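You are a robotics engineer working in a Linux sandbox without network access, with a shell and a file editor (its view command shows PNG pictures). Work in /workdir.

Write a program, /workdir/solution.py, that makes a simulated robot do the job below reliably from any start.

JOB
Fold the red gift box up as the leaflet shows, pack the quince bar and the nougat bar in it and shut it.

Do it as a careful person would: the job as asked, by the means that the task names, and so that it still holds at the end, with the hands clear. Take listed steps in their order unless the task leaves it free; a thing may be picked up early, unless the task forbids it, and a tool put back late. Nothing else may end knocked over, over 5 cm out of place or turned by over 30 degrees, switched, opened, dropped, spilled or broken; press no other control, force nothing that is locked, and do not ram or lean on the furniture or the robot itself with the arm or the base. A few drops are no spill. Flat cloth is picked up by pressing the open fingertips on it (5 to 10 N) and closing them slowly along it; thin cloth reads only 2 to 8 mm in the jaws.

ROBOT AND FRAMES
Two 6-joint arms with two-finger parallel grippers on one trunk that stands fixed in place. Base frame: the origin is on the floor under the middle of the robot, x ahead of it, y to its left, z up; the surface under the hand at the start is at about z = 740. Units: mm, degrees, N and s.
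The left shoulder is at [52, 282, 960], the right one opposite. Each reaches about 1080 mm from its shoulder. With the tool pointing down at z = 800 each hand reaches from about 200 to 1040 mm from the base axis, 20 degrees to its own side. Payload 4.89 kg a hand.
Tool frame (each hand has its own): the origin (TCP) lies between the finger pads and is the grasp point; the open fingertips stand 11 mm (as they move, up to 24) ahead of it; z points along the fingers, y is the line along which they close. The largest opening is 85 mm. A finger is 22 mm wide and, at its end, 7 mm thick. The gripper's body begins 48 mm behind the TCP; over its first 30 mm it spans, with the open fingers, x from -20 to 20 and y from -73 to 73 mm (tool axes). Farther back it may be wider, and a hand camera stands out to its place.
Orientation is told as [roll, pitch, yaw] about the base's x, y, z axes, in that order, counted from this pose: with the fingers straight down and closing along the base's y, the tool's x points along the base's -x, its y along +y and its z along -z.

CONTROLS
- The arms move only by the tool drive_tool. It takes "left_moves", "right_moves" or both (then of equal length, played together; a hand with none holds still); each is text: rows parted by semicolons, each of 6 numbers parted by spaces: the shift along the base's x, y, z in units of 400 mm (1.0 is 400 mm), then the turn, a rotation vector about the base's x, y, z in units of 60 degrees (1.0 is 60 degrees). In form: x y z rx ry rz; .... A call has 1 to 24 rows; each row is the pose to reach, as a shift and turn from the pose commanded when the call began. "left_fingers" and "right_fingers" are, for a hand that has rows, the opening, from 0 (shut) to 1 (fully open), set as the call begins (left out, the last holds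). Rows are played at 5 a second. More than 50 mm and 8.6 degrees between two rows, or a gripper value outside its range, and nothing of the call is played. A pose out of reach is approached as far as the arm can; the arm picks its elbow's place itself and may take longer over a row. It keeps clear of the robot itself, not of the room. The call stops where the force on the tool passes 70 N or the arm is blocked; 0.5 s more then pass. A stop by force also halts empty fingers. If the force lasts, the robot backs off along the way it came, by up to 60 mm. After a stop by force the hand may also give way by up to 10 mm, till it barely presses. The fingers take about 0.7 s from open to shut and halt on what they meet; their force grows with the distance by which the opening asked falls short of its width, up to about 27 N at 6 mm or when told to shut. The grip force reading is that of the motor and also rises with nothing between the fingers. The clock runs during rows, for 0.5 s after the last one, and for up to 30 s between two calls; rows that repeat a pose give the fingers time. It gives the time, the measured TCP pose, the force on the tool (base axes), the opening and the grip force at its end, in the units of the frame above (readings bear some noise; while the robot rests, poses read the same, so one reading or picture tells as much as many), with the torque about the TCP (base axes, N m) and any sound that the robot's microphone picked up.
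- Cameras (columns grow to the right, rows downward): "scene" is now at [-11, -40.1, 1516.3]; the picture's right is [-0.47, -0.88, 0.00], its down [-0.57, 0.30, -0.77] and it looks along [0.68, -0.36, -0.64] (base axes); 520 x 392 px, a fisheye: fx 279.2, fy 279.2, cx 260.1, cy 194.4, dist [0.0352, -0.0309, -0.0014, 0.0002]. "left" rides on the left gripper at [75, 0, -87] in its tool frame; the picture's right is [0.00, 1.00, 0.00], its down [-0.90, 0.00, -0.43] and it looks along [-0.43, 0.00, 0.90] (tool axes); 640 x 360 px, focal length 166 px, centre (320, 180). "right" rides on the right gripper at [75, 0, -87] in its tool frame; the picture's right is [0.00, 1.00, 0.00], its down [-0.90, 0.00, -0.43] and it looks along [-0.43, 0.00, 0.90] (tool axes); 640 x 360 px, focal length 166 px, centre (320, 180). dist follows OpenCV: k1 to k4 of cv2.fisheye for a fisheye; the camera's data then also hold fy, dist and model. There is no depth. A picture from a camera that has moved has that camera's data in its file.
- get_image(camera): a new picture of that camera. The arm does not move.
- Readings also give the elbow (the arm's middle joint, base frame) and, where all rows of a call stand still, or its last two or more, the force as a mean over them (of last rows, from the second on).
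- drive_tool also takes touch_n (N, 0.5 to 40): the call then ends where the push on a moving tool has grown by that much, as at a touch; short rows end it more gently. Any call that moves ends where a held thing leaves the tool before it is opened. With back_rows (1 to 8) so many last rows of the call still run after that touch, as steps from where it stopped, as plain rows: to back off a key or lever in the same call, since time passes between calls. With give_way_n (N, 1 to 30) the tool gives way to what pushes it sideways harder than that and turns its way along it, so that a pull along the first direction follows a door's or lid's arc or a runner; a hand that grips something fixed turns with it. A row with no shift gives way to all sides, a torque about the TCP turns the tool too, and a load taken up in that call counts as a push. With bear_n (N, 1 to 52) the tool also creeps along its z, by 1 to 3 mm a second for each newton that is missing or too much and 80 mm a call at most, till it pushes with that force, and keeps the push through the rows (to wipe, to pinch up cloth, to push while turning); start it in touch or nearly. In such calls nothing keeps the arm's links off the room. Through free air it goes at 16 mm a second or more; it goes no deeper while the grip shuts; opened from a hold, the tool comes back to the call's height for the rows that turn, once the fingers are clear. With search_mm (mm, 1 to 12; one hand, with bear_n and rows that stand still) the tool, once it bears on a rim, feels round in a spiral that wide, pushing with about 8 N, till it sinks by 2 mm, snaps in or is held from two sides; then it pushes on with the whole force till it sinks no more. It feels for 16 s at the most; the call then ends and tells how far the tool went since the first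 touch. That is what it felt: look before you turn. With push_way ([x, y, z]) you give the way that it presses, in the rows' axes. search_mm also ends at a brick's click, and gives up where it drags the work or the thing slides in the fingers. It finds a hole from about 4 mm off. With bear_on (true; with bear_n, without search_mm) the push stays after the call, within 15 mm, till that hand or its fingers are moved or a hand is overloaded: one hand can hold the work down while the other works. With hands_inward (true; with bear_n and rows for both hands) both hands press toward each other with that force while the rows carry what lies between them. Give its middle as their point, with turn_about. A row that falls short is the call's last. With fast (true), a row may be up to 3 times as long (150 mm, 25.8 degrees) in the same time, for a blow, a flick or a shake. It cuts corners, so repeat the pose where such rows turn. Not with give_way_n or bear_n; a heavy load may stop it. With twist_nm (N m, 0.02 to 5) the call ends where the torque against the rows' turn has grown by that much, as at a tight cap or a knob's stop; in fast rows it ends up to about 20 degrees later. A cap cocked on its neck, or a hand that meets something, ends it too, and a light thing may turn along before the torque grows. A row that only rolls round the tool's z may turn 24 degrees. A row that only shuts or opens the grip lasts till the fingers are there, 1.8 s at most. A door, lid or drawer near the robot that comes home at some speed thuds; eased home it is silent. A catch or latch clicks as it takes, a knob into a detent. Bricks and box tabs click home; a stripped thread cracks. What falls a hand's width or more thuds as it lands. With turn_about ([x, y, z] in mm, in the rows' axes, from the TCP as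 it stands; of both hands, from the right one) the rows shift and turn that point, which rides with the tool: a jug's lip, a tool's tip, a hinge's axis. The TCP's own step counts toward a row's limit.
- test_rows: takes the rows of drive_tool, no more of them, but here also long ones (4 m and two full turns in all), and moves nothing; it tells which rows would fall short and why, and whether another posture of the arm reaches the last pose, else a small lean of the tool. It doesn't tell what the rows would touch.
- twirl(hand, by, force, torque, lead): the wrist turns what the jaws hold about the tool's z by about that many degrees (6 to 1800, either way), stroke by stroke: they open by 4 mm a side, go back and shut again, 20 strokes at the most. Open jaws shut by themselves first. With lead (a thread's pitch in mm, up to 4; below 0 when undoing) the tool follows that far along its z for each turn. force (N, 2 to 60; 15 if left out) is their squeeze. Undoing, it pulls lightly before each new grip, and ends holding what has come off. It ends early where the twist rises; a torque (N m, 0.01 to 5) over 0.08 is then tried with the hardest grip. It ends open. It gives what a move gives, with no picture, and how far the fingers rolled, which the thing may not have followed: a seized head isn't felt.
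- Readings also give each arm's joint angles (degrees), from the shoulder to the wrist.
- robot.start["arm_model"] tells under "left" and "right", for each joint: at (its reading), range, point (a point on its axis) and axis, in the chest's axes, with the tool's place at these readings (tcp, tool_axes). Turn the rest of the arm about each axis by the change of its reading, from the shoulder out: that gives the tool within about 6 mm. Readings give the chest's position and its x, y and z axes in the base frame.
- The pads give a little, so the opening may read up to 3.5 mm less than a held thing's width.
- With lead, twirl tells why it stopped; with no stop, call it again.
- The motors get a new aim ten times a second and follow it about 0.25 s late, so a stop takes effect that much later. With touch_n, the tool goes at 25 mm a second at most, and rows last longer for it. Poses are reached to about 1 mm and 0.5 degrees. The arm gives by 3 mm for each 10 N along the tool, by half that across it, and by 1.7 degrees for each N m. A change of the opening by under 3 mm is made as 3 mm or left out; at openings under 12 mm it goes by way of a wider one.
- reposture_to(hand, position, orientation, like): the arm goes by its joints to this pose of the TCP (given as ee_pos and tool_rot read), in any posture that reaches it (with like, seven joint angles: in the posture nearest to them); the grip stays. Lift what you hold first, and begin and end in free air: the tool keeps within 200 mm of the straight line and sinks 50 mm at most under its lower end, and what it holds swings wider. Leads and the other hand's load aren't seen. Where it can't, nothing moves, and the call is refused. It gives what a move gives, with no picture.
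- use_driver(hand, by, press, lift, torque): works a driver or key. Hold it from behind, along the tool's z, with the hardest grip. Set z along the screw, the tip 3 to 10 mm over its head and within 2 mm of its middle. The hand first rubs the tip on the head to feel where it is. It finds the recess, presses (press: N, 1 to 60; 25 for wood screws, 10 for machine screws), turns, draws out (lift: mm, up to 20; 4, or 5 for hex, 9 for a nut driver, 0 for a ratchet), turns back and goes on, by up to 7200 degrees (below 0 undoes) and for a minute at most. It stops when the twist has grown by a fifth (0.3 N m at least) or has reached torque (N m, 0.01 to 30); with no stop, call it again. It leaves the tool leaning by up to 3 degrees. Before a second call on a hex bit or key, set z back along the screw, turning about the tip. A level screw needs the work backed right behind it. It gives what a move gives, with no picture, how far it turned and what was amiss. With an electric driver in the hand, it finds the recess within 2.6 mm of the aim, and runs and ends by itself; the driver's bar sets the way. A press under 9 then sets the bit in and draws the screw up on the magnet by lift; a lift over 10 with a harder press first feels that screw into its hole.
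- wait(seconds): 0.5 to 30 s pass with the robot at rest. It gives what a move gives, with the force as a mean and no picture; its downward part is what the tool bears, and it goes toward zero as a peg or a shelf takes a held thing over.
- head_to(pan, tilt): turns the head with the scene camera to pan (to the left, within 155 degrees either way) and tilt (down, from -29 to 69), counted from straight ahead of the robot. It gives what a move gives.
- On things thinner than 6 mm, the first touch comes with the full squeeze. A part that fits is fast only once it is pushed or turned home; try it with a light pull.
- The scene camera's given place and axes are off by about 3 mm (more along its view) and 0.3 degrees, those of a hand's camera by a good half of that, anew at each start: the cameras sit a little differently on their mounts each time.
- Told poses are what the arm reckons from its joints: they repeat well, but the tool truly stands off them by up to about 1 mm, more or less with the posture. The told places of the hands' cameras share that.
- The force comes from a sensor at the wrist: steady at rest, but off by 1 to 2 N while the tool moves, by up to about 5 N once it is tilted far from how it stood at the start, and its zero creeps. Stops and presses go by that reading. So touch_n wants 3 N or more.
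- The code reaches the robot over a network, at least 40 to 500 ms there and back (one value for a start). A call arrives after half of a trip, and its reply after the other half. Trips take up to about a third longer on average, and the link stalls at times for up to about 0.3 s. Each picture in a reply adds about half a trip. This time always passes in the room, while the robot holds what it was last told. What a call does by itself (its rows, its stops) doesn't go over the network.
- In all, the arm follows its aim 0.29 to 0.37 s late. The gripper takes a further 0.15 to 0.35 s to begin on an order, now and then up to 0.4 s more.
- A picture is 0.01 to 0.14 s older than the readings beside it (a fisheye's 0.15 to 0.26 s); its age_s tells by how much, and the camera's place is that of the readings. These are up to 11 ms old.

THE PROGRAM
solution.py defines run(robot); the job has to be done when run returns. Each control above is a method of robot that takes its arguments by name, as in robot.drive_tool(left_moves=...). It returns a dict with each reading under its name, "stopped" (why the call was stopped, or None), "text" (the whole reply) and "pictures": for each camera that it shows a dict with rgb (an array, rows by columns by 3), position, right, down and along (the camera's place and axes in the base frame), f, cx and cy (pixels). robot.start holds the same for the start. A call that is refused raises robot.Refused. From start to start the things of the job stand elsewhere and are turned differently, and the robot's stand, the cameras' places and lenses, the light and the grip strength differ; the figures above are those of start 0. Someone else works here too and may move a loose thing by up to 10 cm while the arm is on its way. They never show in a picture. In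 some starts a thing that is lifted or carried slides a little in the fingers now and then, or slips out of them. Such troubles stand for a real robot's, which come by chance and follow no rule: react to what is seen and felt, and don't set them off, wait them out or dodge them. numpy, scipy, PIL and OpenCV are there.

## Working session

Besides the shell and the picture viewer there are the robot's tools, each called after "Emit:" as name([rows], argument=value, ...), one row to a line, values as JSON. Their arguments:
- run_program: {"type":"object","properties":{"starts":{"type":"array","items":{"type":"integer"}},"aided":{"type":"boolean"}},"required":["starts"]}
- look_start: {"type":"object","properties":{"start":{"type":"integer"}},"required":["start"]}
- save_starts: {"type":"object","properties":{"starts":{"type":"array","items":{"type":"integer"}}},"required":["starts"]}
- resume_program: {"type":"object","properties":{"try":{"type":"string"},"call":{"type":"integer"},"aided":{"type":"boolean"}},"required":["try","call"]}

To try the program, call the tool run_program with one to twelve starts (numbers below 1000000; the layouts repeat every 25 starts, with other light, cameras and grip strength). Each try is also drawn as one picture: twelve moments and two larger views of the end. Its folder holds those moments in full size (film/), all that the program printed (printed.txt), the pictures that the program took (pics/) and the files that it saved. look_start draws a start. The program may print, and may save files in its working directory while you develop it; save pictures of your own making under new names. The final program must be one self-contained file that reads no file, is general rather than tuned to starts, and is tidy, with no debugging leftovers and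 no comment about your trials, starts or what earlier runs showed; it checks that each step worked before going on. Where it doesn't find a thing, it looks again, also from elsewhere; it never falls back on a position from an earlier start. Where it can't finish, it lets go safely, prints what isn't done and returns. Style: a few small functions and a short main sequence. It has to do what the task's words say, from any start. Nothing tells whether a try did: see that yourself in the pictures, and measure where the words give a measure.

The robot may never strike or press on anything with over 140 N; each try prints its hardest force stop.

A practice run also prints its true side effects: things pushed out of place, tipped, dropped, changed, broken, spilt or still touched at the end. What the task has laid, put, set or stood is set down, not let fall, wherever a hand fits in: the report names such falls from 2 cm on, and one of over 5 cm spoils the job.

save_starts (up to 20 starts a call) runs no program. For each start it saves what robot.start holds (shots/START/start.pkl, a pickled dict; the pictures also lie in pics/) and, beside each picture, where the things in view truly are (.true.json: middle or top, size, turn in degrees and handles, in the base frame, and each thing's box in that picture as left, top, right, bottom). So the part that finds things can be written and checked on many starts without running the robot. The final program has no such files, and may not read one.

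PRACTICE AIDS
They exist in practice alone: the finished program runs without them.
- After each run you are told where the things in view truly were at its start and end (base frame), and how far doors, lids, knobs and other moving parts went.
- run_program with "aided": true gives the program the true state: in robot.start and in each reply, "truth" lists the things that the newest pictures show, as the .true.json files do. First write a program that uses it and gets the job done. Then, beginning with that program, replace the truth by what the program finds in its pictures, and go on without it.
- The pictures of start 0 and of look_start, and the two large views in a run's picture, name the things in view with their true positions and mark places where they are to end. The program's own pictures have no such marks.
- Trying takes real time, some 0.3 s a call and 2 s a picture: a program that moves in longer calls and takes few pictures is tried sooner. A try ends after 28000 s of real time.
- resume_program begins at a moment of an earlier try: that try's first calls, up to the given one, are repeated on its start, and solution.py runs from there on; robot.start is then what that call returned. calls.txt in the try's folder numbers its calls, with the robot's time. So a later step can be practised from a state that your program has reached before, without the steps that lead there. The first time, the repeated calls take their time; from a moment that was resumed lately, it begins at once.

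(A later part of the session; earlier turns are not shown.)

Emit:
run_program(starts=[2,0,7,13], aided=true)

```text
start 2: the program ran to its end; ended at 226 s after 93 calls; force stops 1, the hardest at 84 N; side effects: none; picture: runs/028_start2/film.png
truly, at the start (base frame, mm): red gift box middle [707.0, 56.0, 741.0], turned -102.0 degrees; quince bar middle [464.0, -151.0, 757.0], turned 179.0 degrees; red gift box inside top [711.0, 55.0, 742.0], turned -102.0 degrees; nougat bar middle [458.0, -235.0, 756.0], turned 172.0 degrees; red gift box left front ear middle [649.0, 184.0, 741.0], turned to -0.0 degrees (shut 90.0, open 0.0); red gift box left wall top middle [740.0, 206.0, 741.0], turned to 0.0 degrees (shut 90.0, open 0.0); red gift box left inner wall middle [747.0, 237.0, 741.0], turned to 0.0 degrees (shut 90.0, open 0.0); red gift box left outer wall middle [734.0, 174.0, 741.0], turned to -0.0 degrees (shut 90.0, open 0.0); red gift box front wall middle [624.0, 74.0, 741.0], turned to 0.0 degrees (shut 90.0, open 0.0); sweets board middle [461.0, -193.0, 744.0], turned 176.0 degrees; red gift box left back ear middle [814.0, 148.0, 741.0], turned to 0.0 degrees (shut 90.0, open 0.0); red gift box right front ear middle [601.0, -36.0, 741.0], turned to -0.0 degrees (shut 90.0, open 0.0); red gift box right inner wall middle [668.0, -125.0, 741.0], turned to 0.0 degrees (shut 90.0, open 0.0); red gift box back wall middle [792.0, 37.0, 741.0], turned to -0.0 degrees (shut 90.0, open 0.0); red gift box right wall top middle [674.0, -94.0, 741.0], turned to 0.0 degrees (shut 90.0, open 0.0); red gift box right outer wall middle [681.0, -62.0, 741.0], turned to -0.0 degrees (shut 90.0, open 0.0)
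truly, at the end (base frame, mm): red gift box middle [643.0, 140.0, 745.0], turned -136.0 degrees; quince bar middle [464.0, -151.0, 757.0], turned 179.0 degrees; red gift box inside top [646.0, 137.0, 746.0], turned -136.0 degrees; nougat bar middle [458.0, -235.0, 756.0], turned 172.0 degrees; red gift box left lid wing middle [781.0, 155.0, 854.0], turned to -0.3 degrees (shut 90.0, open 0.0); red gift box tuck flap middle [721.0, 69.0, 935.0], turned to -0.0 degrees (shut 90.0, open 0.0); red gift box right lid wing middle [630.0, 9.0, 861.0], turned to 1.2 degrees (shut 90.0, open 0.0); red gift box lid middle [705.0, 82.0, 856.0], turned to -0.1 degrees (shut 90.0, open 0.0); red gift box right front ear middle [524.0, 102.0, 777.0], turned to 1.5 degrees (shut 90.0, open 0.0); red gift box left front ear middle [683.0, 262.0, 770.0], turned to -9.1 degrees (shut 90.0, open 0.0); red gift box right back ear middle [608.0, 51.0, 781.0], turned to 89.4 degrees (shut 90.0, open 0.0); red gift box front wall middle [605.0, 181.0, 775.0], turned to 89.8 degrees (shut 90.0, open 0.0); red gift box left back ear middle [769.0, 174.0, 769.0], turned to -0.8 degrees (shut 90.0, open 0.0); red gift box right outer wall middle [557.0, 56.0, 746.0], turned to -5.5 degrees (shut 90.0, open 0.0); red gift box left outer wall middle [730.0, 225.0, 741.0], turned to 1.0 degrees (shut 90.0, open 0.0); red gift box back wall middle [688.0, 95.0, 774.0], turned to 75.6 degrees (shut 90.0, open 0.0)
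truly, parts that move: red gift box left front ear turns from 90 (shut) to 0 (open) degrees: -0 at the start, -22 to 0.5 on the way, -9.1 at the end; red gift box left wall top turns from 90 (shut) to 0 (open) degrees: 0 at the start, 0 to 7.2 on the way, 7.2 at the end; red gift box left inner wall turns from 90 (shut) to 0 (open) degrees: 0 at the start, 0 to 0.5 on the way, 0.5 at the end; red gift box left outer wall turns from 90 (shut) to 0 (open) degrees: -0 at the start, -0 to 1.7 on the way, 1 at the end; red gift box front wall turns from 90 (shut) to 0 (open) degrees: 0 at the start, -6.6 to 150.1 on the way, 89.8 at the end; red gift box left back ear turns from 90 (shut) to 0 (open) degrees: 0 at the start, -7.1 to 0 on the way, -0.8 at the end; red gift box right front ear turns from 90 (shut) to 0 (open) degrees: -0 at the start, -22 to 5.9 on the way, 1.5 at the end; red gift box right inner wall turns from 90 (shut) to 0 (open) degrees: 0 at the start, 0 to 87.2 on the way, 86.2 at the end
Stopped: stopped in row 9 (right hand): the force on the tool passed its limit at 84 N (the readings are from after the stop); the commanded pose is now the measured one. Not done: fold the ears in, fold and lock the side walls, pack the bars, fold the lid's wings and tuck flap, shut the lid

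start 0: the program ran to its end; ended at 131 s after 62 calls; force stops 0; side effects: none; picture: runs/028_start0/film.png
truly, at the start (base frame, mm): red gift box middle [759.0, 97.0, 741.0], turned -157.0 degrees; quince bar middle [460.0, -170.0, 757.0], turned -148.0 degrees; red gift box inside top [761.0, 94.0, 742.0], turned -157.0 degrees; nougat bar middle [501.0, -243.0, 756.0], turned -155.0 degrees; red gift box right front ear middle [622.0, 130.0, 741.0], turned to -0.0 degrees (shut 90.0, open 0.0); red gift box front wall middle [725.0, 176.0, 741.0], turned to 0.0 degrees (shut 90.0, open 0.0); sweets board middle [480.0, -206.0, 744.0], turned -151.0 degrees; red gift box right outer wall middle [648.0, 50.0, 741.0], turned to -0.0 degrees (shut 90.0, open 0.0); red gift box right wall top middle [619.0, 37.0, 741.0], turned to 0.0 degrees (shut 90.0, open 0.0); red gift box right inner wall middle [589.0, 24.0, 741.0], turned to 0.0 degrees (shut 90.0, open 0.0); red gift box left front ear middle [830.0, 220.0, 741.0], turned to -0.0 degrees (shut 90.0, open 0.0); red gift box right lid wing middle [731.0, -102.0, 741.0], turned to 0.0 degrees (shut 90.0, open 0.0); red gift box left outer wall middle [870.0, 145.0, 741.0], turned to -0.0 degrees (shut 90.0, open 0.0); red gift box right back ear middle [689.0, -25.0, 741.0], turned to 0.0 degrees (shut 90.0, open 0.0); red gift box back wall middle [793.0, 18.0, 741.0], turned to -0.0 degrees (shut 90.0, open 0.0); red gift box left wall top middle [900.0, 158.0, 741.0], turned to 0.0 degrees (shut 90.0, open 0.0)
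truly, at the end (base frame, mm): red gift box middle [675.0, 185.0, 741.0], turned -136.0 degrees; quince bar middle [460.0, -170.0, 757.0], turned -148.0 degrees; red gift box inside top [678.0, 182.0, 742.0], turned -136.0 degrees; nougat bar middle [516.0, -234.0, 756.0], turned -154.0 degrees; red gift box right lid wing middle [690.0, 18.0, 831.0], turned to 0.5 degrees (shut 90.0, open 0.0); red gift box tuck flap middle [801.0, 54.0, 892.0], turned to -0.0 degrees (shut 90.0, open 0.0); red gift box left lid wing middle [841.0, 164.0, 831.0], turned to 0.0 degrees (shut 90.0, open 0.0); red gift box left inner wall middle [809.0, 313.0, 741.0], turned to 0.0 degrees (shut 90.0, open 0.0); red gift box left wall top middle [786.0, 291.0, 741.0], turned to 0.4 degrees (shut 90.0, open 0.0); red gift box lid middle [765.0, 92.0, 829.0], turned to 0.0 degrees (shut 90.0, open 0.0); red gift box right back ear middle [645.0, 53.0, 763.0], turned to 0.9 degrees (shut 90.0, open 0.0); red gift box left back ear middle [808.0, 210.0, 763.0], turned to 0.0 degrees (shut 90.0, open 0.0); red gift box left outer wall middle [762.0, 269.0, 741.0], turned to -0.0 degrees (shut 90.0, open 0.0); red gift box left front ear middle [698.0, 324.0, 741.0], turned to 0.1 degrees (shut 90.0, open 0.0); red gift box back wall middle [728.0, 131.0, 764.0], turned to 50.3 degrees (shut 90.0, open 0.0); red gift box right wall top middle [565.0, 78.0, 741.0], turned to -0.0 degrees (shut 90.0, open 0.0)
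truly, parts that move: red gift box right front ear turns from 90 (shut) to 0 (open) degrees: -0 at the start, -0 to -0 on the way, 0 at the end; red gift box front wall turns from 90 (shut) to 0 (open) degrees: 0 at the start, -5.9 to 0 on the way, -0.9 at the end; red gift box right outer wall turns from 90 (shut) to 0 (open) degrees: -0 at the start, -0 to 0.2 on the way, 0.2 at the end; red gift box right wall top turns from 90 (shut) to 0 (open) degrees: 0 at the start, 0 to 0 on the way, -0 at the end; red gift box right inner wall turns from 90 (shut) to 0 (open) degrees: 0 at the start, 0 to 0 on the way, -0 at the end; red gift box left front ear turns from 90 (shut) to 0 (open) degrees: -0 at the start, -0 to 0.1 on the way, 0.1 at the end; red gift box right lid wing turns from 90 (shut) to 0 (open) degrees: 0 at the start, 0 to 0.5 on the way, 0.5 at the end; red gift box left outer wall turns from 90 (shut) to 0 (open) degrees: -0 at the start, -0 to -0 on the way, -0 at the end
Stopped: stopped in row 1 (right hand): the arm was blocked (forearm on something outside); the commanded pose is now the measured one. Not done: fold up the back and front walls, fold the ears in, fold and lock the side walls, pack the bars, fold the lid's wings and tuck flap, shut the lid

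start 7: the program crashed; ended at 675 s after 283 calls; force stops 0; side effects: none; picture: runs/028_start7/film.png
truly, at the start (base frame, mm): red gift box middle [769.0, 100.0, 741.0], turned -149.0 degrees; quince bar middle [694.0, -275.0, 757.0], turned 41.0 degrees; red gift box inside top [771.0, 97.0, 742.0], turned -149.0 degrees; nougat bar middle [642.0, -209.0, 756.0], turned 34.0 degrees; red gift box right front ear middle [628.0, 114.0, 741.0], turned to -0.0 degrees (shut 90.0, open 0.0); red gift box right wall top middle [638.0, 21.0, 741.0], turned to 0.0 degrees (shut 90.0, open 0.0); red gift box right inner wall middle [610.0, 4.0, 741.0], turned to 0.0 degrees (shut 90.0, open 0.0); red gift box right outer wall middle [665.0, 38.0, 741.0], turned to -0.0 degrees (shut 90.0, open 0.0); red gift box front wall middle [724.0, 174.0, 741.0], turned to 0.0 degrees (shut 90.0, open 0.0); sweets board middle [668.0, -242.0, 744.0], turned 38.0 degrees; red gift box right back ear middle [716.0, -30.0, 741.0], turned to 0.0 degrees (shut 90.0, open 0.0); red gift box left front ear middle [822.0, 231.0, 741.0], turned to -0.0 degrees (shut 90.0, open 0.0); red gift box back wall middle [813.0, 27.0, 741.0], turned to -0.0 degrees (shut 90.0, open 0.0); red gift box right lid wing middle [768.0, -102.0, 741.0], turned to 0.0 degrees (shut 90.0, open 0.0); red gift box left outer wall middle [872.0, 163.0, 741.0], turned to -0.0 degrees (shut 90.0, open 0.0)
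truly, at the end (base frame, mm): red gift box middle [701.0, 61.0, 741.0], turned -81.0 degrees; quince bar middle [690.0, 88.0, 751.0], turned 8.0 degrees; red gift box inside top [705.0, 62.0, 742.0], turned -81.0 degrees; nougat bar middle [699.0, 30.0, 750.0], turned 8.0 degrees; red gift box tuck flap middle [668.0, 56.0, 875.0], turned to 78.7 degrees (shut 90.0, open 0.0); red gift box left lid wing middle [700.0, 165.0, 839.0], turned to 26.4 degrees (shut 90.0, open 0.0); red gift box right lid wing middle [719.0, -18.0, 832.0], turned to 92.8 degrees (shut 90.0, open 0.0); red gift box left inner wall middle [685.0, 161.0, 798.0], turned to 76.8 degrees (shut 90.0, open 0.0); red gift box right wall top middle [715.0, -26.0, 801.0], turned to 83.1 degrees (shut 90.0, open 0.0); red gift box left wall top middle [681.0, 190.0, 789.0], turned to 41.4 degrees (shut 90.0, open 0.0); red gift box left front ear middle [655.0, 144.0, 771.0], turned to 88.2 degrees (shut 90.0, open 0.0); red gift box lid middle [725.0, 65.0, 844.0], turned to 39.8 degrees (shut 90.0, open 0.0); red gift box right outer wall middle [715.0, -28.0, 771.0], turned to 89.6 degrees (shut 90.0, open 0.0); red gift box right inner wall middle [714.0, -23.0, 772.0], turned to 96.2 degrees (shut 90.0, open 0.0); red gift box left outer wall middle [684.0, 171.0, 764.0], turned to 49.1 degrees (shut 90.0, open 0.0); red gift box front wall middle [644.0, 52.0, 771.0], turned to 87.0 degrees (shut 90.0, open 0.0)
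truly, parts that move: red gift box right front ear turns from 90 (shut) to 0 (open) degrees: -0 at the start, -8.3 to 164.3 on the way, 89.5 at the end; red gift box right wall top turns from 90 (shut) to 0 (open) degrees: 0 at the start, 0 to 103.4 on the way, 83.1 at the end; red gift box right inner wall turns from 90 (shut) to 0 (open) degrees: 0 at the start, 0 to 107.9 on the way, 96.2 at the end; red gift box right outer wall turns from 90 (shut) to 0 (open) degrees: -0 at the start, -0 to 90.4 on the way, 89.6 at the end; red gift box front wall turns from 90 (shut) to 0 (open) degrees: 0 at the start, -5.5 to 144.8 on the way, 87 at the end; red gift box right back ear turns from 90 (shut) to 0 (open) degrees: 0 at the start, -6.4 to 163 on the way, 89.5 at the end; red gift box left front ear turns from 90 (shut) to 0 (open) degrees: -0 at the start, -8.3 to 164.9 on the way, 88.2 at the end; red gift box back wall turns from 90 (shut) to 0 (open) degrees: -0 at the start, -1.4 to 143 on the way, 88.2 at the end
Traceback (most recent call last):
  File "solution.py", line 1067, in run
    step(job)
    ~~~~^^^^^
  File "solution.py", line 1128, in g
    log(name); f(job)
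               ~^^^^^
  File "solution.py", line 1055, in close_lid
    raise Trouble('the lid does not stay shut')
<run_path>.Trouble: the lid does not stay shut

During handling of the above exception, another exception occurred:

Traceback (most recent call last):
  File "solution.py", line 1069, in run
    job.back_off()
    ~~~~~~~~~~~~^^
  File "solution.py", line 864, in back_off
    self.arms.play([move])
    ~~~~~~~~~~~~~~^^^^^^^^
  File "solution.py", line 241, in play
    self.go({s: [base @ p for p in path] for s, path in move.paths.items()}, *move[1:])
    ~~~~~~~^^^^^^^^^^^^^^^^^^^^^^^^^^^^^^^^^^^^^^^^^^^^^^^^^^^^^^^^^^^^^^^^^^^^^^^^^^^^
  File "solution.py", line 248, in go
    done = self.send({s: rows[s][:20] for s in HANDS}, grip)
  File "solution.py", line 1113, in send
    try: return _send(self,rows,grip)
                ~~~~~^^^^^^^^^^^^^^^^
  File "solution.py", line 262, in send
    self.reading = self.robot.drive_tool(**order)
                   ~~~~~~~~~~~~~~~~~~~~~^^^^^^^^^
Refused: 1.0023529411764707 is not a number from 0 to 1

start 13: the program crashed; ended at 369 s after 173 calls; force stops 0; side effects: gift box front is still touched; gift box left inner is still touched; picture: runs/028_start13/film.png
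truly, at the start (base frame, mm): red gift box middle [764.0, 14.0, 741.0], turned -177.0 degrees; quince bar middle [430.0, -203.0, 757.0], turned -65.0 degrees; red gift box inside top [764.0, 10.0, 742.0], turned -177.0 degrees; nougat bar middle [508.0, -171.0, 756.0], turned -72.0 degrees; red gift box right front ear middle [646.0, 93.0, 741.0], turned to -0.0 degrees (shut 90.0, open 0.0); red gift box front wall middle [759.0, 99.0, 741.0], turned to 0.0 degrees (shut 90.0, open 0.0); red gift box right outer wall middle [643.0, 8.0, 741.0], turned to -0.0 degrees (shut 90.0, open 0.0); red gift box left front ear middle [872.0, 104.0, 741.0], turned to -0.0 degrees (shut 90.0, open 0.0); red gift box right wall top middle [611.0, 6.0, 741.0], turned to 0.0 degrees (shut 90.0, open 0.0); red gift box right inner wall middle [579.0, 5.0, 741.0], turned to 0.0 degrees (shut 90.0, open 0.0); red gift box left outer wall middle [884.0, 20.0, 741.0], turned to -0.0 degrees (shut 90.0, open 0.0); red gift box right back ear middle [655.0, -76.0, 741.0], turned to 0.0 degrees (shut 90.0, open 0.0); red gift box right lid wing middle [667.0, -164.0, 741.0], turned to 0.0 degrees (shut 90.0, open 0.0); red gift box back wall middle [768.0, -72.0, 741.0], turned to -0.0 degrees (shut 90.0, open 0.0); sweets board middle [469.0, -187.0, 744.0], turned -68.0 degrees; red gift box left wall top middle [917.0, 22.0, 741.0], turned to 0.0 degrees (shut 90.0, open 0.0)
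truly, at the end (base frame, mm): red gift box middle [655.0, 82.0, 741.0], turned -108.0 degrees; quince bar middle [430.0, -203.0, 757.0], turned -65.0 degrees; red gift box inside top [659.0, 81.0, 742.0], turned -108.0 degrees; nougat bar middle [507.0, -170.0, 756.0], turned -72.0 degrees; red gift box left front ear middle [654.0, 176.0, 769.0], turned to 88.9 degrees (shut 90.0, open 0.0); red gift box left inner wall middle [686.0, 176.0, 798.0], turned to 75.2 degrees (shut 90.0, open 0.0); red gift box left outer wall middle [689.0, 186.0, 765.0], turned to 52.0 degrees (shut 90.0, open 0.0); red gift box left wall top middle [695.0, 203.0, 791.0], turned to 42.2 degrees (shut 90.0, open 0.0); red gift box left back ear middle [713.0, 156.0, 770.0], turned to 91.4 degrees (shut 90.0, open 0.0); red gift box front wall middle [603.0, 99.0, 771.0], turned to 91.8 degrees (shut 90.0, open 0.0); red gift box left lid wing middle [735.0, 166.0, 857.0], turned to 19.3 degrees (shut 90.0, open 0.0); red gift box back wall middle [709.0, 65.0, 771.0], turned to 89.1 degrees (shut 90.0, open 0.0); red gift box lid middle [710.0, 65.0, 856.0], turned to 0.8 degrees (shut 90.0, open 0.0); red gift box right lid wing middle [677.0, -35.0, 857.0], turned to 1.2 degrees (shut 90.0, open 0.0); red gift box tuck flap middle [710.0, 65.0, 938.0], turned to 0.0 degrees (shut 90.0, open 0.0); red gift box right front ear middle [597.0, 2.0, 769.0], turned to 76.3 degrees (shut 90.0, open 0.0)
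truly, parts that move: red gift box right front ear turns from 90 (shut) to 0 (open) degrees: -0 at the start, -10.4 to 159.7 on the way, 76.3 at the end; red gift box front wall turns from 90 (shut) to 0 (open) degrees: 0 at the start, -5.4 to 145.9 on the way, 91.8 at the end; red gift box right outer wall turns from 90 (shut) to 0 (open) degrees: -0 at the start, -0 to 12.1 on the way, -0 at the end; red gift box left front ear turns from 90 (shut) to 0 (open) degrees: -0 at the start, -10.4 to 164.8 on the way, 88.9 at the end; red gift box right wall top turns from 90 (shut) to 0 (open) degrees: 0 at the start, 0 to 0.7 on the way, 0.6 at the end; red gift box right inner wall turns from 90 (shut) to 0 (open) degrees: 0 at the start, 0 to 0.2 on the way, 0.2 at the end; red gift box left outer wall turns from 90 (shut) to 0 (open) degrees: -0 at the start, -0 to 90 on the way, 52 at the end; red gift box right back ear turns from 90 (shut) to 0 (open) degrees: 0 at the start, -2.8 to 161.9 on the way, 85 at the end
Traceback (most recent call last):
  File "solution.py", line 1067, in run
    step(job)
    ~~~~^^^^^
  File "solution.py", line 1128, in g
    log(name); f(job)
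               ~^^^^^
  File "solution.py", line 973, in fold_sides
    raise Trouble('a side wall does not lock')
<run_path>.Trouble: a side wall does not lock

During handling of the above exception, another exception occurred:

Traceback (most recent call last):
  File "solution.py", line 1069, in run
    job.back_off()
    ~~~~~~~~~~~~^^
  File "solution.py", line 864, in back_off
    self.arms.play([move])
    ~~~~~~~~~~~~~~^^^^^^^^
  File "solution.py", line 241, in play
    self.go({s: [base @ p for p in path] for s, path in move.paths.items()}, *move[1:])
    ~~~~~~~^^^^^^^^^^^^^^^^^^^^^^^^^^^^^^^^^^^^^^^^^^^^^^^^^^^^^^^^^^^^^^^^^^^^^^^^^^^^
  File "solution.py", line 248, in go
    done = self.send({s: rows[s][:20] for s in HANDS}, grip)
  File "solution.py", line 1113, in send
    try: return _send(self,rows,grip)
                ~~~~~^^^^^^^^^^^^^^^^
  File "solution.py", line 262, in send
    self.reading = self.robot.drive_tool(**order)
                   ~~~~~~~~~~~~~~~~~~~~~^^^^^^^^^
Refused: 1.0023529411764707 is not a number from 0 to 1
```

```bash
cd /workdir && for s in 2 0; do echo "=== $s"; cat runs/028_start$s/log.txt | cut -c1-260; done
```

```text
=== 2
find the things
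   find_edge -135.0 d296.0 q0.58
fold up the back and front walls
  t14 look [ 708.7   56.1 -102.4] moved 5 q0.33 err [-0.4  1.6 -0.1] 
   find_edge -135.2 d299.2 q1.00
   plan_station [ 647.9  137.7 -135.2]
   plan_stroke [ 647.9  137.7 -135.2] [('wing', 1, 1), ('wing', -1, -1)]
  t19 look [ 707.6   56.3 -102.4] moved 1 q0.27 err [-0.4  0.5 -0.1] 
  t34 look [ 655.5  129.  -132. ] moved 15 q0.33 err [-2.4  1.2 -0.2] 
   find_edge -135.1 d299.2 q0.71
   plan_stroke [ 647.2  138.4 -135.1] [('wing', 1, 1), ('wing', -1, -1)]
  t39 look [ 653.8  129.  -131.8] moved 2 q0.25 err [-1.3 -0.1  0.1] 
  t53 look [ 652.2  137.  -135.2] moved 5 q0.34 err [-2.3  0.8 -0.2] 
   find_edge -135.1 d298.7 q0.74
   >> 87.8 stopped in row 2 (left hand): the held thing left the tool; the commanded pose is now the measured one
  t96 look [ 644.8  141.6 -135.3] moved 9 q0.22 err [ 1.1  0.9 -0.1] 
    measure back 50.0
  t144 look [ 641.7  135.3 -135.3] moved 7 q0.17 err [ 3.6  3.1 -0.3] lwt=7 row=-3 rwt=-87
    measure back 88.0
  t185 look [ 640.6  137.6 -135.2] moved 3 q0.24 err [ 4.1  0.8 -0.2] fw=90 lfe=-9 lwt=7 rfe=-9 rwt=-86
    measure front 88.0
fold the ears in
  t188 look [ 640.3  137.7 -135.5] moved 1 q0.24 err [ 4.2  0.4 -0.5] fw=90 lfe=-9 lwt=7 rfe=-9 rwt=-86
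   plan_bench [ 690.3  112.7 -125.5] 29
  t199 look [ 645.   143.6 -135.6] moved 63 q0.11 err [-3.2 -0.5  0.4] bw=84 fw=134 lfe=-9 lwt=7 rfe=-9
  t203 look [ 645.4  143.4 -135.5] moved 0 q0.14 err [-3.4 -0.1  0.5] bw=84 fw=135 lfe=-9 lwt=7 rfe=-9 row=-4
   >> 220.1 stopped in row 9 (right hand): the force on the tool passed its limit at 84 N (the readings are from after the stop); the commanded pose is now the measured one
=== 0
find the things
   find_edge -135.2 d291.8 q0.62
fold up the back and front walls
  t14 look [ 758.3   96.  -156.7] moved 14 q0.40 err [1.  0.6 0.3] 
   find_edge -135.1 d299.4 q0.94
   plan_station [ 679.1  169.9 -135.1]
   plan_stroke [ 706.4  146.2 -145.4] [('wing', 1, 1), ('front', -1, -1)]
  t20 look [ 758.9   97.1 -156.7] moved 1 q0.25 err [ 0.1 -0.1 -0.1] 
  t33 look [ 707.5  137.3 -145.7] moved 9 q0.38 err [2.2 0.6 0.3] 
   find_edge -135.0 d299.5 q0.87
   plan_stroke [ 678.7  170.3 -135. ] [('wing', 1, 1), ('wing', -1, -1)]
  t39 look [ 707.9  139.1 -145.7] moved 2 q0.26 err [ 0.8 -0.7  0.1] 
  t52 look [ 685.6  167.  -137.4] moved 10 q0.37 err [ 1.8 -0.2 -0.1] 
   find_edge -135.0 d299.9 q0.72
   plan_stroke [ 678.7  170.2 -135. ] [('wing', 1, 1), ('wing', -1, -1)]
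  t57 look [ 686.2  168.3 -137.4] moved 1 q0.25 err [ 0.4 -0.8 -0.1] 
  t70 look [ 683.5  170.2 -136.2] moved 6 q0.38 err [ 2.3  0.3 -0.1] 
   find_edge -135.0 d299.7 q0.71
   >> 104.1 stopped in row 2 (left hand): the held thing left the tool; the commanded pose is now the measured one
  t112 look [ 678.7  177.3 -136.6] moved 9 q0.24 err [ 1.5 -1.8 -0.2] 
    measure back 50.0
   >> 124.0 the right forearm leant on something, up to 10 N
   >> 125.1 the right forearm leant on something, up to 73 N | stopped in row 1 (right hand): the arm was blocked (forearm on something outside); the commanded pose is now the measured one
   >> 127.9 the right forearm leant on something, up to 29 N
   >> 131.0 the right forearm leant on something, up to 19 N
```

```bash
cd /workdir && for s in 7 13; do echo "=== $s"; cat runs/028_start$s/log.txt | cut -c1-260; done
```

```text
=== 7
find the things
   find_edge -135.2 d348.2 q0.50
fold up the back and front walls
  t16 look [ 768.1   99.6 -148.7] moved 9 q0.32 err [ 0.9 -0.1  0.3] 
   find_edge -134.9 d350.9 q0.84
   plan_station [ 732.4  152.7 -134.9]
   plan_stroke [ 703.   100.3 -145.1] [('wing', 1, 1), ('front', -1, -1)]
  t22 look [ 768.7  100.7 -149.3] moved 2 q0.18 err [-0.1 -0.8 -0.5] 
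  t38 look [ 705.8  102.3 -143.6] moved 6 q0.29 err [ 1.4 -0.2  0.4] 
   find_edge -134.8 d351.2 q0.53
   plan_stroke [ 732.1  153.  -134.8] [('wing', 1, 1), ('wing', -1, -1)]
  t44 look [ 705.3  104.6 -143.8] moved 2 q0.20 err [ 0.5 -2.3 -0. ] 
  t59 look [ 726.5  141.1 -135.2] moved 13 q0.29 err [ 0.3 -0.4 -0. ] 
   find_edge -134.8 d352.0 q0.66
   plan_stroke [ 732.4  152.6 -134.8] [('wing', 1, 1), ('wing', -1, -1)]
  t65 look [ 726.1  142.4 -135.3] moved 1 q0.20 err [-0.4 -1.6 -0.1] 
  t81 look [ 727.2  142.6 -134.9] moved 11 q0.29 err [ 0.8 -0.3  0.1] 
   find_edge -134.8 d352.1 q0.67
   >> 119.9 stopped in row 2 (left hand): the held thing left the tool; the commanded pose is now the measured one
  t129 look [ 724.6  148.4 -134.9] moved 6 q0.22 err [-0.  -0.5 -0.1] 
    measure back 52.0
  t179 look [ 723.1  149.3 -135.7] moved 3 q0.23 err [-0.3 -0.2  0.3] 
    measure back 84.0
  t224 look [ 723.8  150.3 -136.9] moved 4 q0.36 err [ 0.1 -3.2  0.1] fw=86
    measure front 86.0
fold the ears in
  t228 look [ 724.3  149.8 -136.8] moved 1 q0.41 err [ 0.  -2.5  0.2] fw=86
   plan_bench [ 774.3  124.8 -136.8] 25
  t241 look [ 774.4  125.2 -136.5] moved 1 q0.20 err [-0.4  0.1  0.5] bw=82 fw=90
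  t266 look [ 774.   124.1 -137.2] moved 2 q0.13 err [ 0.6  0.6 -0.2] bw=74 fw=90 rbe=89 rfe=89
  t276 look [ 774.9  124.6 -136.7] moved 2 q0.22 err [-0.3  0.9  0.1] fw=87 rbe=89 rfe=89
   plan_bench [774.9 124.6 -96.7] 45
  t289 look [776.  124.  -96.2] moved 2 q0.14 err [-0.2  1.   0.8] bw=73 fw=90 rbe=89 rfe=89
  t314 look [777.5 124.6 -96.8] moved 2 q0.16 err [-0.9  2.4  0.2] bw=75 fw=90 lbe=88 lfe=90 rbe=89 rfe=89
fold and lock the side walls
   plan_bench [777.5 124.6 -96.8] 47
    measure back 76.0
  t351 look [781.  123.6 -96.1] moved 4 q0.20 err [-0.1  4.   0.9] bw=84 fw=90 lfe=90 liw=106 lwt=73 rbe=89 rfe=89
    measure ('outer', -1) 90.0
  t360 look [777.  124.  -96.6] moved 4 q0.36 err [0.  0.  0.4] fw=90 lbe=90 lfe=90 liw=106 low=90 lwt=73 rbe=89 rfe=89
   plan_bench [802.  124.  -96.6] 33
  t373 look [800.5 123.7 -96.3] moved 2 q0.20 err [ 0.4 -0.5  0.7] bw=84 fw=90 lbe=90 lfe=90 liw=105 low=90 lwt=73 rbe=89 rfe=89
    measure back 84.0
  t409 look [799.7 124.4 -96. ] moved 1 q0.20 err [-0.4 -0.3 -0. ] bw=91 fw=90 lbe=89 lfe=89 liw=82 low=87 lwt=59 rfe=90 riw=97 rwt=82
    measure ('outer', 1) 88.0
pack the bars
   plan_bench [799.7  99.4 -96. ] 29
  t417 look [797.9 100.5 -95.9] moved 2 q0.20 err [-0.4 -1.2  0.1] bw=91 fw=90 lbe=89 lfe=89 liw=82 low=87 lwt=59 rfe=90 riw=97 rwt=82
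  t426 look [ 811.1  110.5 -106.1] moved 35 q0.26 err [0.4 0.2 0.9] fw=90 lfe=89 liw=62 lwt=50 rbe=90 rfe=90 riw=97 row=90 rwt=83
  t430 look [ 810.7  110.9 -105.9] moved 1 q0.25 err [ 0.2 -0.3  1.1] fw=90 lfe=89 liw=62 low=51 lwt=50 rfe=90 riw=97 row=90 rwt=83
   see_bar quince bar [ 629.7 -245.8  -52.7] [([694.0, -275.0, 757.0], 41.0, 0)] w 84.8
   see_bar quince bar [ 697.6 -276.1   37.4] [([694.0, -275.0, 757.0], 41.0, 0)] w 84.8
   see_bar quince bar [ 626.  -259.3  -27.1] [([694.0, -275.0, 757.0], 41.0, 0)] w 84.8
   see_bar quince bar [ 694.2 -273.    41.5] [([694.0, -275.0, 757.0], 41.0, 0)] w 84.8
   see_bar quince bar [ 693.7 -275.1   41.1] [([694.0, -275.0, 757.0], 41.0, 0)] w 84.8
   see_bar quince bar [821.7 136.9 -15.9] [([819.0, 137.0, 825.0], -16.0, 0)] w 40.0
   see_bar quince bar [820.  140.6 -14.7] [([818.0, 140.0, 751.0], -16.0, 0)] w 46.0
  t487 look [ 812.6  111.4 -106.6] moved 3 q0.28 err [ 0.4  0.7 -0.6] fw=90 lfe=89 liw=62 low=47 lwt=47 rfe=90 riw=97 row=90 rwt=83
   see_bar nougat bar [ 644.2 -206.5   34. ] [([642.0, -209.0, 756.0], 34.0, 0)] w 85.2
   see_bar nougat bar [812.   84.7 -20. ] [([802.0, 83.0, 828.0], -16.0, 0)] w 33.2
   see_bar nougat bar [797.   87.  -18.1] [([796.0, 85.0, 750.0], -17.0, 0)] w 42.8
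fold the lid's wings and tuck flap
  t521 look [ 814.4  111.  -106.8] moved 2 q0.26 err [ 0.3  2.6 -0.8] lfe=89 liw=62 low=47 lwt=47 rfe=90 riw=96 row=90 rwt=83
   plan_bench [764.4  86.  -96.8] 9
  t534 look [767.   80.  -92.2] moved 15 q0.15 err [4.7 2.6 4.8] bw=90 fw=90 lbe=88 lfe=89 liw=62 rbe=90 rfe=90 riw=96 row=90 rwt=83
  t580 look [765.4  84.5 -97.2] moved 16 q0.23 err [ 0.5  0.4 -0.2] fw=90 lfe=89 liw=62 llw=66 low=50 lwt=50 rfe=90 riw=96 row=90 rwt=83 tf=58
   plan_bench [715.4  59.5 -77.2] 13
  t597 look [704.4  59.7 -77.7] moved 11 q0.17 err [0.4 0.3 0.3] bw=86 fw=91 lbe=121 lfe=119 liw=87 llw=60 low=62 lwt=28 rfe=90 riw=96 rwt=83
shut the lid
  t626 look [712.5  57.6 -81.4] moved 14 q0.28 err [ 0.4  0.5 -0.4] fw=91 lfe=90 liw=68 llw=60 low=55 lwt=44 rfe=90 riw=96 rlw=93 row=90 rwt=83 tf=58
   >> 663.7 stopped in row 4 (left hand): the held thing left the tool; the commanded pose is now the measured one
  t672 look [702.6  60.6 -81.4] moved 10 q0.19 err [ 0.6  1.5 -0.4] lfe=88 liw=77 llw=26 low=49 lwt=41 l=40 rfe=90 riw=96 rlw=93 row=90 rwt=83 tf=79
    measure lid 40.0
=== 13
find the things
   find_edge -134.9 d296.4 q0.67
fold up the back and front walls
  t15 look [ 764.4   13.8 -177.3] moved 4 q0.38 err [-0.4  0.2 -0.3] 
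   find_edge -135.0 d298.9 q0.57
   plan_station [ 656.   148.9 -135. ]
   plan_stroke [ 676.5   89.1 -162.6] [('wing', -1, 1), ('wing', 1, 1)]
  t19 look [ 764.1   14.5 -177.4] moved 1 q0.23 err [-0.1 -0.5 -0.2] 
  t34 look [ 691.3   82.1 -164.1] moved 17 q0.35 err [-1.   1.3 -0.1] 
   find_edge -135.3 d296.8 q0.86
   plan_stroke [ 656.7  148.2 -135.3] [('wing', 1, 1), ('wing', -1, -1)]
  t39 look [ 690.5   83.  -164. ] moved 1 q0.23 err [-0.5  0.1  0. ] 
  t54 look [ 666.1  143.4 -138.8] moved 15 q0.33 err [-0.5  1.2 -0.1] 
   find_edge -135.2 d297.2 q0.59
   plan_stroke [ 656.5  148.4 -135.2] [('wing', 1, 1), ('wing', -1, -1)]
  t59 look [ 665.2  144.7 -138.7] moved 2 q0.23 err [-0.6 -0.3  0. ] 
  t72 look [ 660.7  146.9 -136.2] moved 5 q0.33 err [-1.2  1.3 -0.1] 
   find_edge -135.2 d297.0 q0.62
  t114 look [ 656.9  150.4 -136.5] moved 5 q0.22 err [ 0.4  1.7 -0. ] 
    measure back 50.0
   >> 126.4 the right forearm leant on something, up to 5 N
   >> 131.3 the right forearm leant on something, up to 9 N
  t159 look [ 655.7  152.7 -137.6] moved 4 q0.23 err [ 0.4  1.4 -0.6] 
    measure back 80.0
  t198 look [ 657.   151.5 -138.9] moved 4 q0.40 err [ 1.1 -0.3  0.1] fw=87
    measure front 86.0
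fold the ears in
  t202 look [ 657.5  151.3 -138.6] moved 1 q0.41 err [0.8 0.2 0.4] fw=87
   plan_bench [ 707.5  126.3 -138.6] 29
  t213 look [ 708.2  123.4 -138.5] moved 3 q0.20 err [2.2 2.8 0.5] bw=79 fw=90
  t236 look [ 709.   121.1 -138.8] moved 3 q0.15 err [3.1 5.2 0.2] bw=70 fw=90 rbe=87 rfe=86
  t243 look [ 710.1  122.4 -138.5] moved 2 q0.23 err [1.5 4.8 0.1] fw=87 rbe=87 rfe=86
   plan_bench [ 660.1   97.4 -118.5] 36
  t254 look [ 660.2   97.8 -118.5] moved 0 q0.12 err [ 0.5 -0.6  0.5] bw=69 fw=90 rbe=87 rfe=86
  t276 look [ 661.5   99.7 -118.7] moved 2 q0.15 err [-1.7 -0.3  0.3] bw=72 fw=90 lbe=87 lfe=89 rbe=87 rfe=86
fold and lock the side walls
   plan_bench [ 661.5   99.7 -118.7] 39
    measure back 74.0
  t307 look [ 677.4  121.5 -119.8] moved 27 q0.12 err [-26.3   3.   -0.8] bw=81 fw=90 lbe=87 lfe=89 liw=65 rbe=87 rfe=86
  t309 look [ 675.6  114.7 -118.8] moved 8 q0.12 err [-19.5   4.8   0.2] bw=81 fw=90 lbe=87 lfe=89 liw=65 rbe=87 rfe=86
    measure ('outer', -1) 110.0
  t317 look [ 676.5  116.1 -119. ] moved 2 q0.14 err [-21.1   4.9   0. ] fw=88 lbe=87 lfe=89 liw=65 llw=25 low=50 lwt=33 rbe=87 rfe=86
   plan_bench [ 701.5  116.1 -109. ] 28
  t332 look [ 673.8   99.5 -110.5] moved 33 q0.19 err [ 0.5  3.2 -0.5] bw=82 fw=92 lbe=94 lfe=89 liw=73 llw=25 low=52 lwt=43 rfe=86
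  t335 look [ 673.4   98.5 -110.7] moved 1 q0.21 err [ 1.5  3.1 -0.7] bw=83 fw=92 lbe=94 lfe=89 liw=73 llw=24 low=52 lwt=43 rbe=87 rfe=86
    measure back 84.0
   >> 347.7 stopped in row 2 (left hand): the held thing left the tool; the commanded pose is now the measured one
  t367 look [ 660.1   85.  -108.4] moved 20 q0.14 err [-4.4  3.9 -0.4] bw=89 fw=92 lbe=91 lfe=89 liw=75 llw=19 low=52 lwt=42 rfe=76
    measure ('outer', 1) 2.0
```

View /workdir/runs/028_start2/film.png

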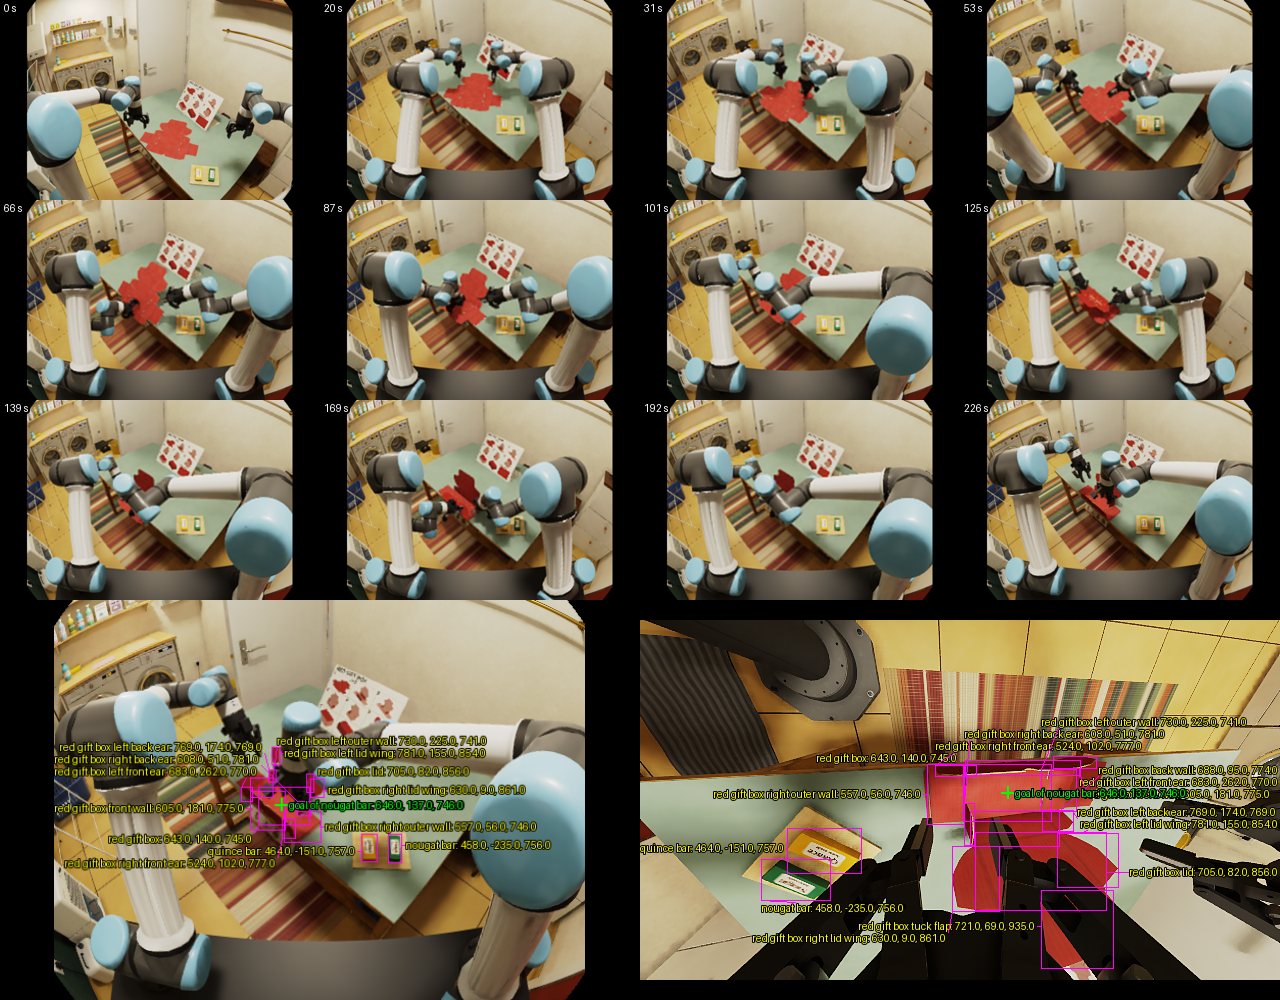

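```bash
cd /workdir && cat mont.py && ls runs/028_start2 runs/028_start2/pics | head -80 && head -c 1500 runs/028_start2/calls.txt
```

```text
import sys,glob,cv2,numpy as np
# usage: mont.py run pattern cols scale [x0 x1 y0 y1] 
run=sorted(glob.glob(f'runs/{sys.argv[1]}*'))[-1]; fs=sorted(glob.glob(f'{run}/pics/{sys.argv[2]}.png'))
fs=[f for f in fs if '/000_' not in f]
cols=int(sys.argv[3]); sc=float(sys.argv[4]); ims=[]
if len(sys.argv)>9: fs=eval('fs['+sys.argv[9]+']')
for f in fs:
    im=cv2.imread(f)
    if len(sys.argv)>8: x0,x1,y0,y1=map(int,sys.argv[5:9]); im=im[y0:y1,x0:x1]
    im=cv2.resize(im,None,fx=sc,fy=sc,interpolation=cv2.INTER_CUBIC); cv2.putText(im,f.split('/')[-1][:-4],(3,14),0,.5,(255,255,0),1); ims.append(im)
H=max(i.shape[0] for i in ims);W=max(i.shape[1] for i in ims)
ims=[cv2.copyMakeBorder(i,0,H-i.shape[0],0,W-i.shape[1],0) for i in ims]
while len(ims)%cols: ims.append(ims[0]*0)
cv2.imwrite('v/a.png',np.vstack([np.hstack(ims[i:i+cols]) for i in range(0,len(ims),cols)]))
runs/028_start2:
calls.txt
film
film.png
log.txt
looks.pkl
pics
printed.txt
solution.py
state_fold_walls.pkl
state_survey.pkl

runs/028_start2/pics:
000_left.json
000_left.png
000_right.json
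000_right.png
000_scene.json
000_scene.png
003_scene.json
003_scene.png
006_left.json
006_left.png
007_right.json
007_right.png
009_left.json
009_left.png
010_right.json
010_right.png
020_left.json
020_left.png
021_right.json
021_right.png
024_left.json
024_left.png
025_right.json
025_right.png
034_left.json
034_left.png
035_right.json
035_right.png
057_left.json
057_left.png
058_right.json
058_right.png
078_left.json
078_left.png
079_right.json
079_right.png
096_left.json
096_left.png
097_right.json
097_right.png
099_left.json
099_left.png
100_right.json
100_right.png
106_left.json
106_left.png
107_right.json
107_right.png
110_left.json
110_left.png
111_right.json
111_right.png
1 2.3 s drive_tool
2 3.8 s head_to
3 4.0 s get_image
4 14.9 s drive_tool
5 15.1 s get_image
6 15.4 s get_image
7 19.5 s drive_tool
8 19.8 s get_image
9 20.1 s get_image
10 22.8 s drive_tool
11 24.2 s drive_tool
12 25.7 s drive_tool
13 29.9 s drive_tool
14 31.4 s drive_tool
15 34.6 s drive_tool
16 34.8 s get_image
17 35.1 s get_image
18 39.7 s drive_tool
19 39.9 s get_image
20 40.2 s get_image
21 43.0 s drive_tool
22 44.3 s drive_tool
23 45.8 s drive_tool
24 48.4 s drive_tool
25 49.8 s drive_tool
26 53.0 s drive_tool
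27 53.2 s get_image
28 53.5 s get_image
29 58.5 s drive_tool
30 61.9 s drive_tool
31 63.3 s drive_tool
32 66.1 s drive_tool
33 68.9 s drive_tool
34 71.8 s drive_tool
35 76.6 s drive_tool
36 81.5 s drive_tool
37 83.1 s drive_tool
38 86.6 s drive_tool
39 87.8 s drive_tool
40 88.8 s drive_tool
41 91.6 s drive_tool
42 94.6 s drive_tool
43 96.6 s drive_tool
44 96.8 s get_image
45 97.2 s get_image
46 100.8 s drive_tool
47 103.2 s drive_tool
48 108.0 s drive_tool
49 109.9 s drive_tool
50 114.8 s drive_tool
51 119.7 s drive_tool
52 124.5 s drive_tool
53 129.4 s drive_tool
54 131.2 s drive_tool
55 136.0 s drive_tool
56 139.1 s drive_tool
57 141.7 s drive_tool
58 144.0 s drive_tool
59 144.2 s get_image
60 144.5 s get_image
61 148.9 s drive_tool
62 150.6 s drive_tool
63 153.4 s drive_tool
64 154.8 s drive_tool
65 159.7 s drive_tool
66 164.6 s drive_tool
67 169.4 s drive_tool
68 174.3 s drive_tool
69 176.3 s drive_tool
70 180.3 s drive_tool
71 182.8 s drive_tool
72 185.0 s dr
```

```bash
cd /workdir && ls runs/028_start2/film && python3 mont.py 028_start2 '0[57]*' 2 1.0
```

```text
00_0s.png
01_20s.png
02_31s.png
03_53s.png
04_66s.png
05_87s.png
06_101s.png
07_125s.png
08_139s.png
09_169s.png
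10_192s.png
11_226s.png
```

View /workdir/v/a.png

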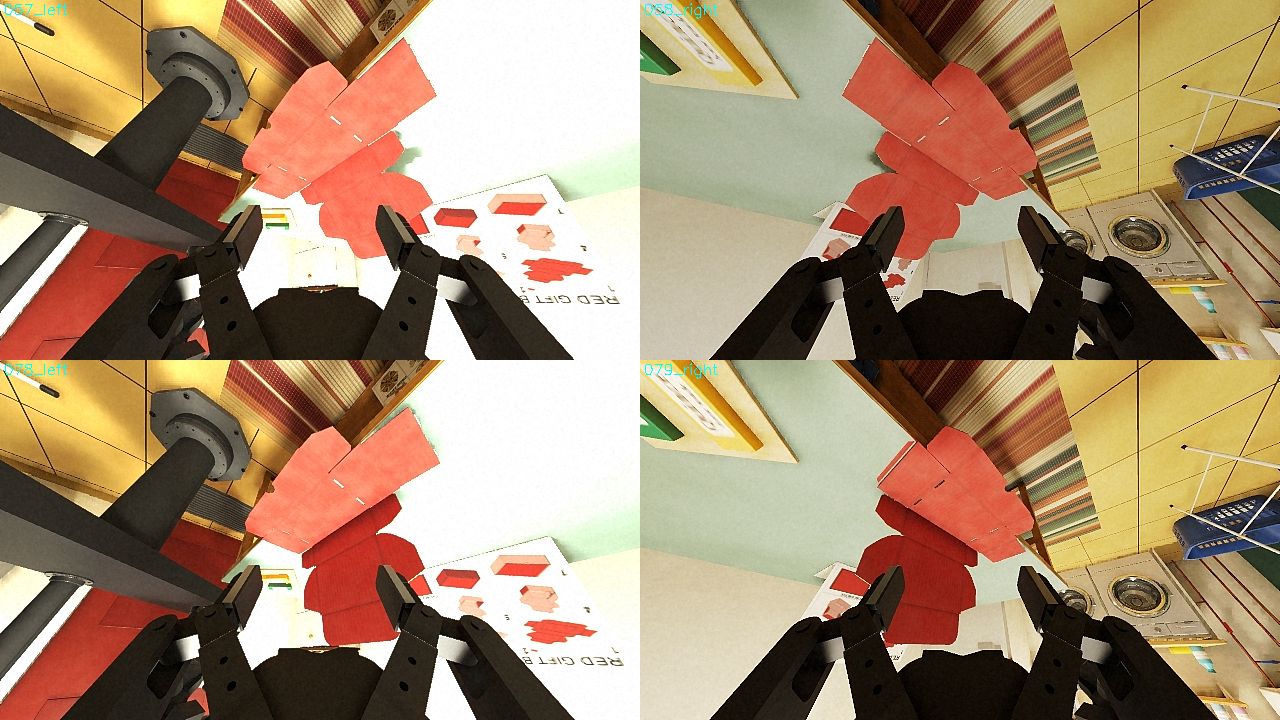

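```bash
cd /workdir && python3 mont.py 028_start2 '*_[lr]*' 2 1.0 0 640 0 360 '-6:' && grep -rhi "click\|thud\|heard\|sound" runs/*/printed.txt runs/*/log.txt | sort | uniq -c | head
```

```text
(no output)
```

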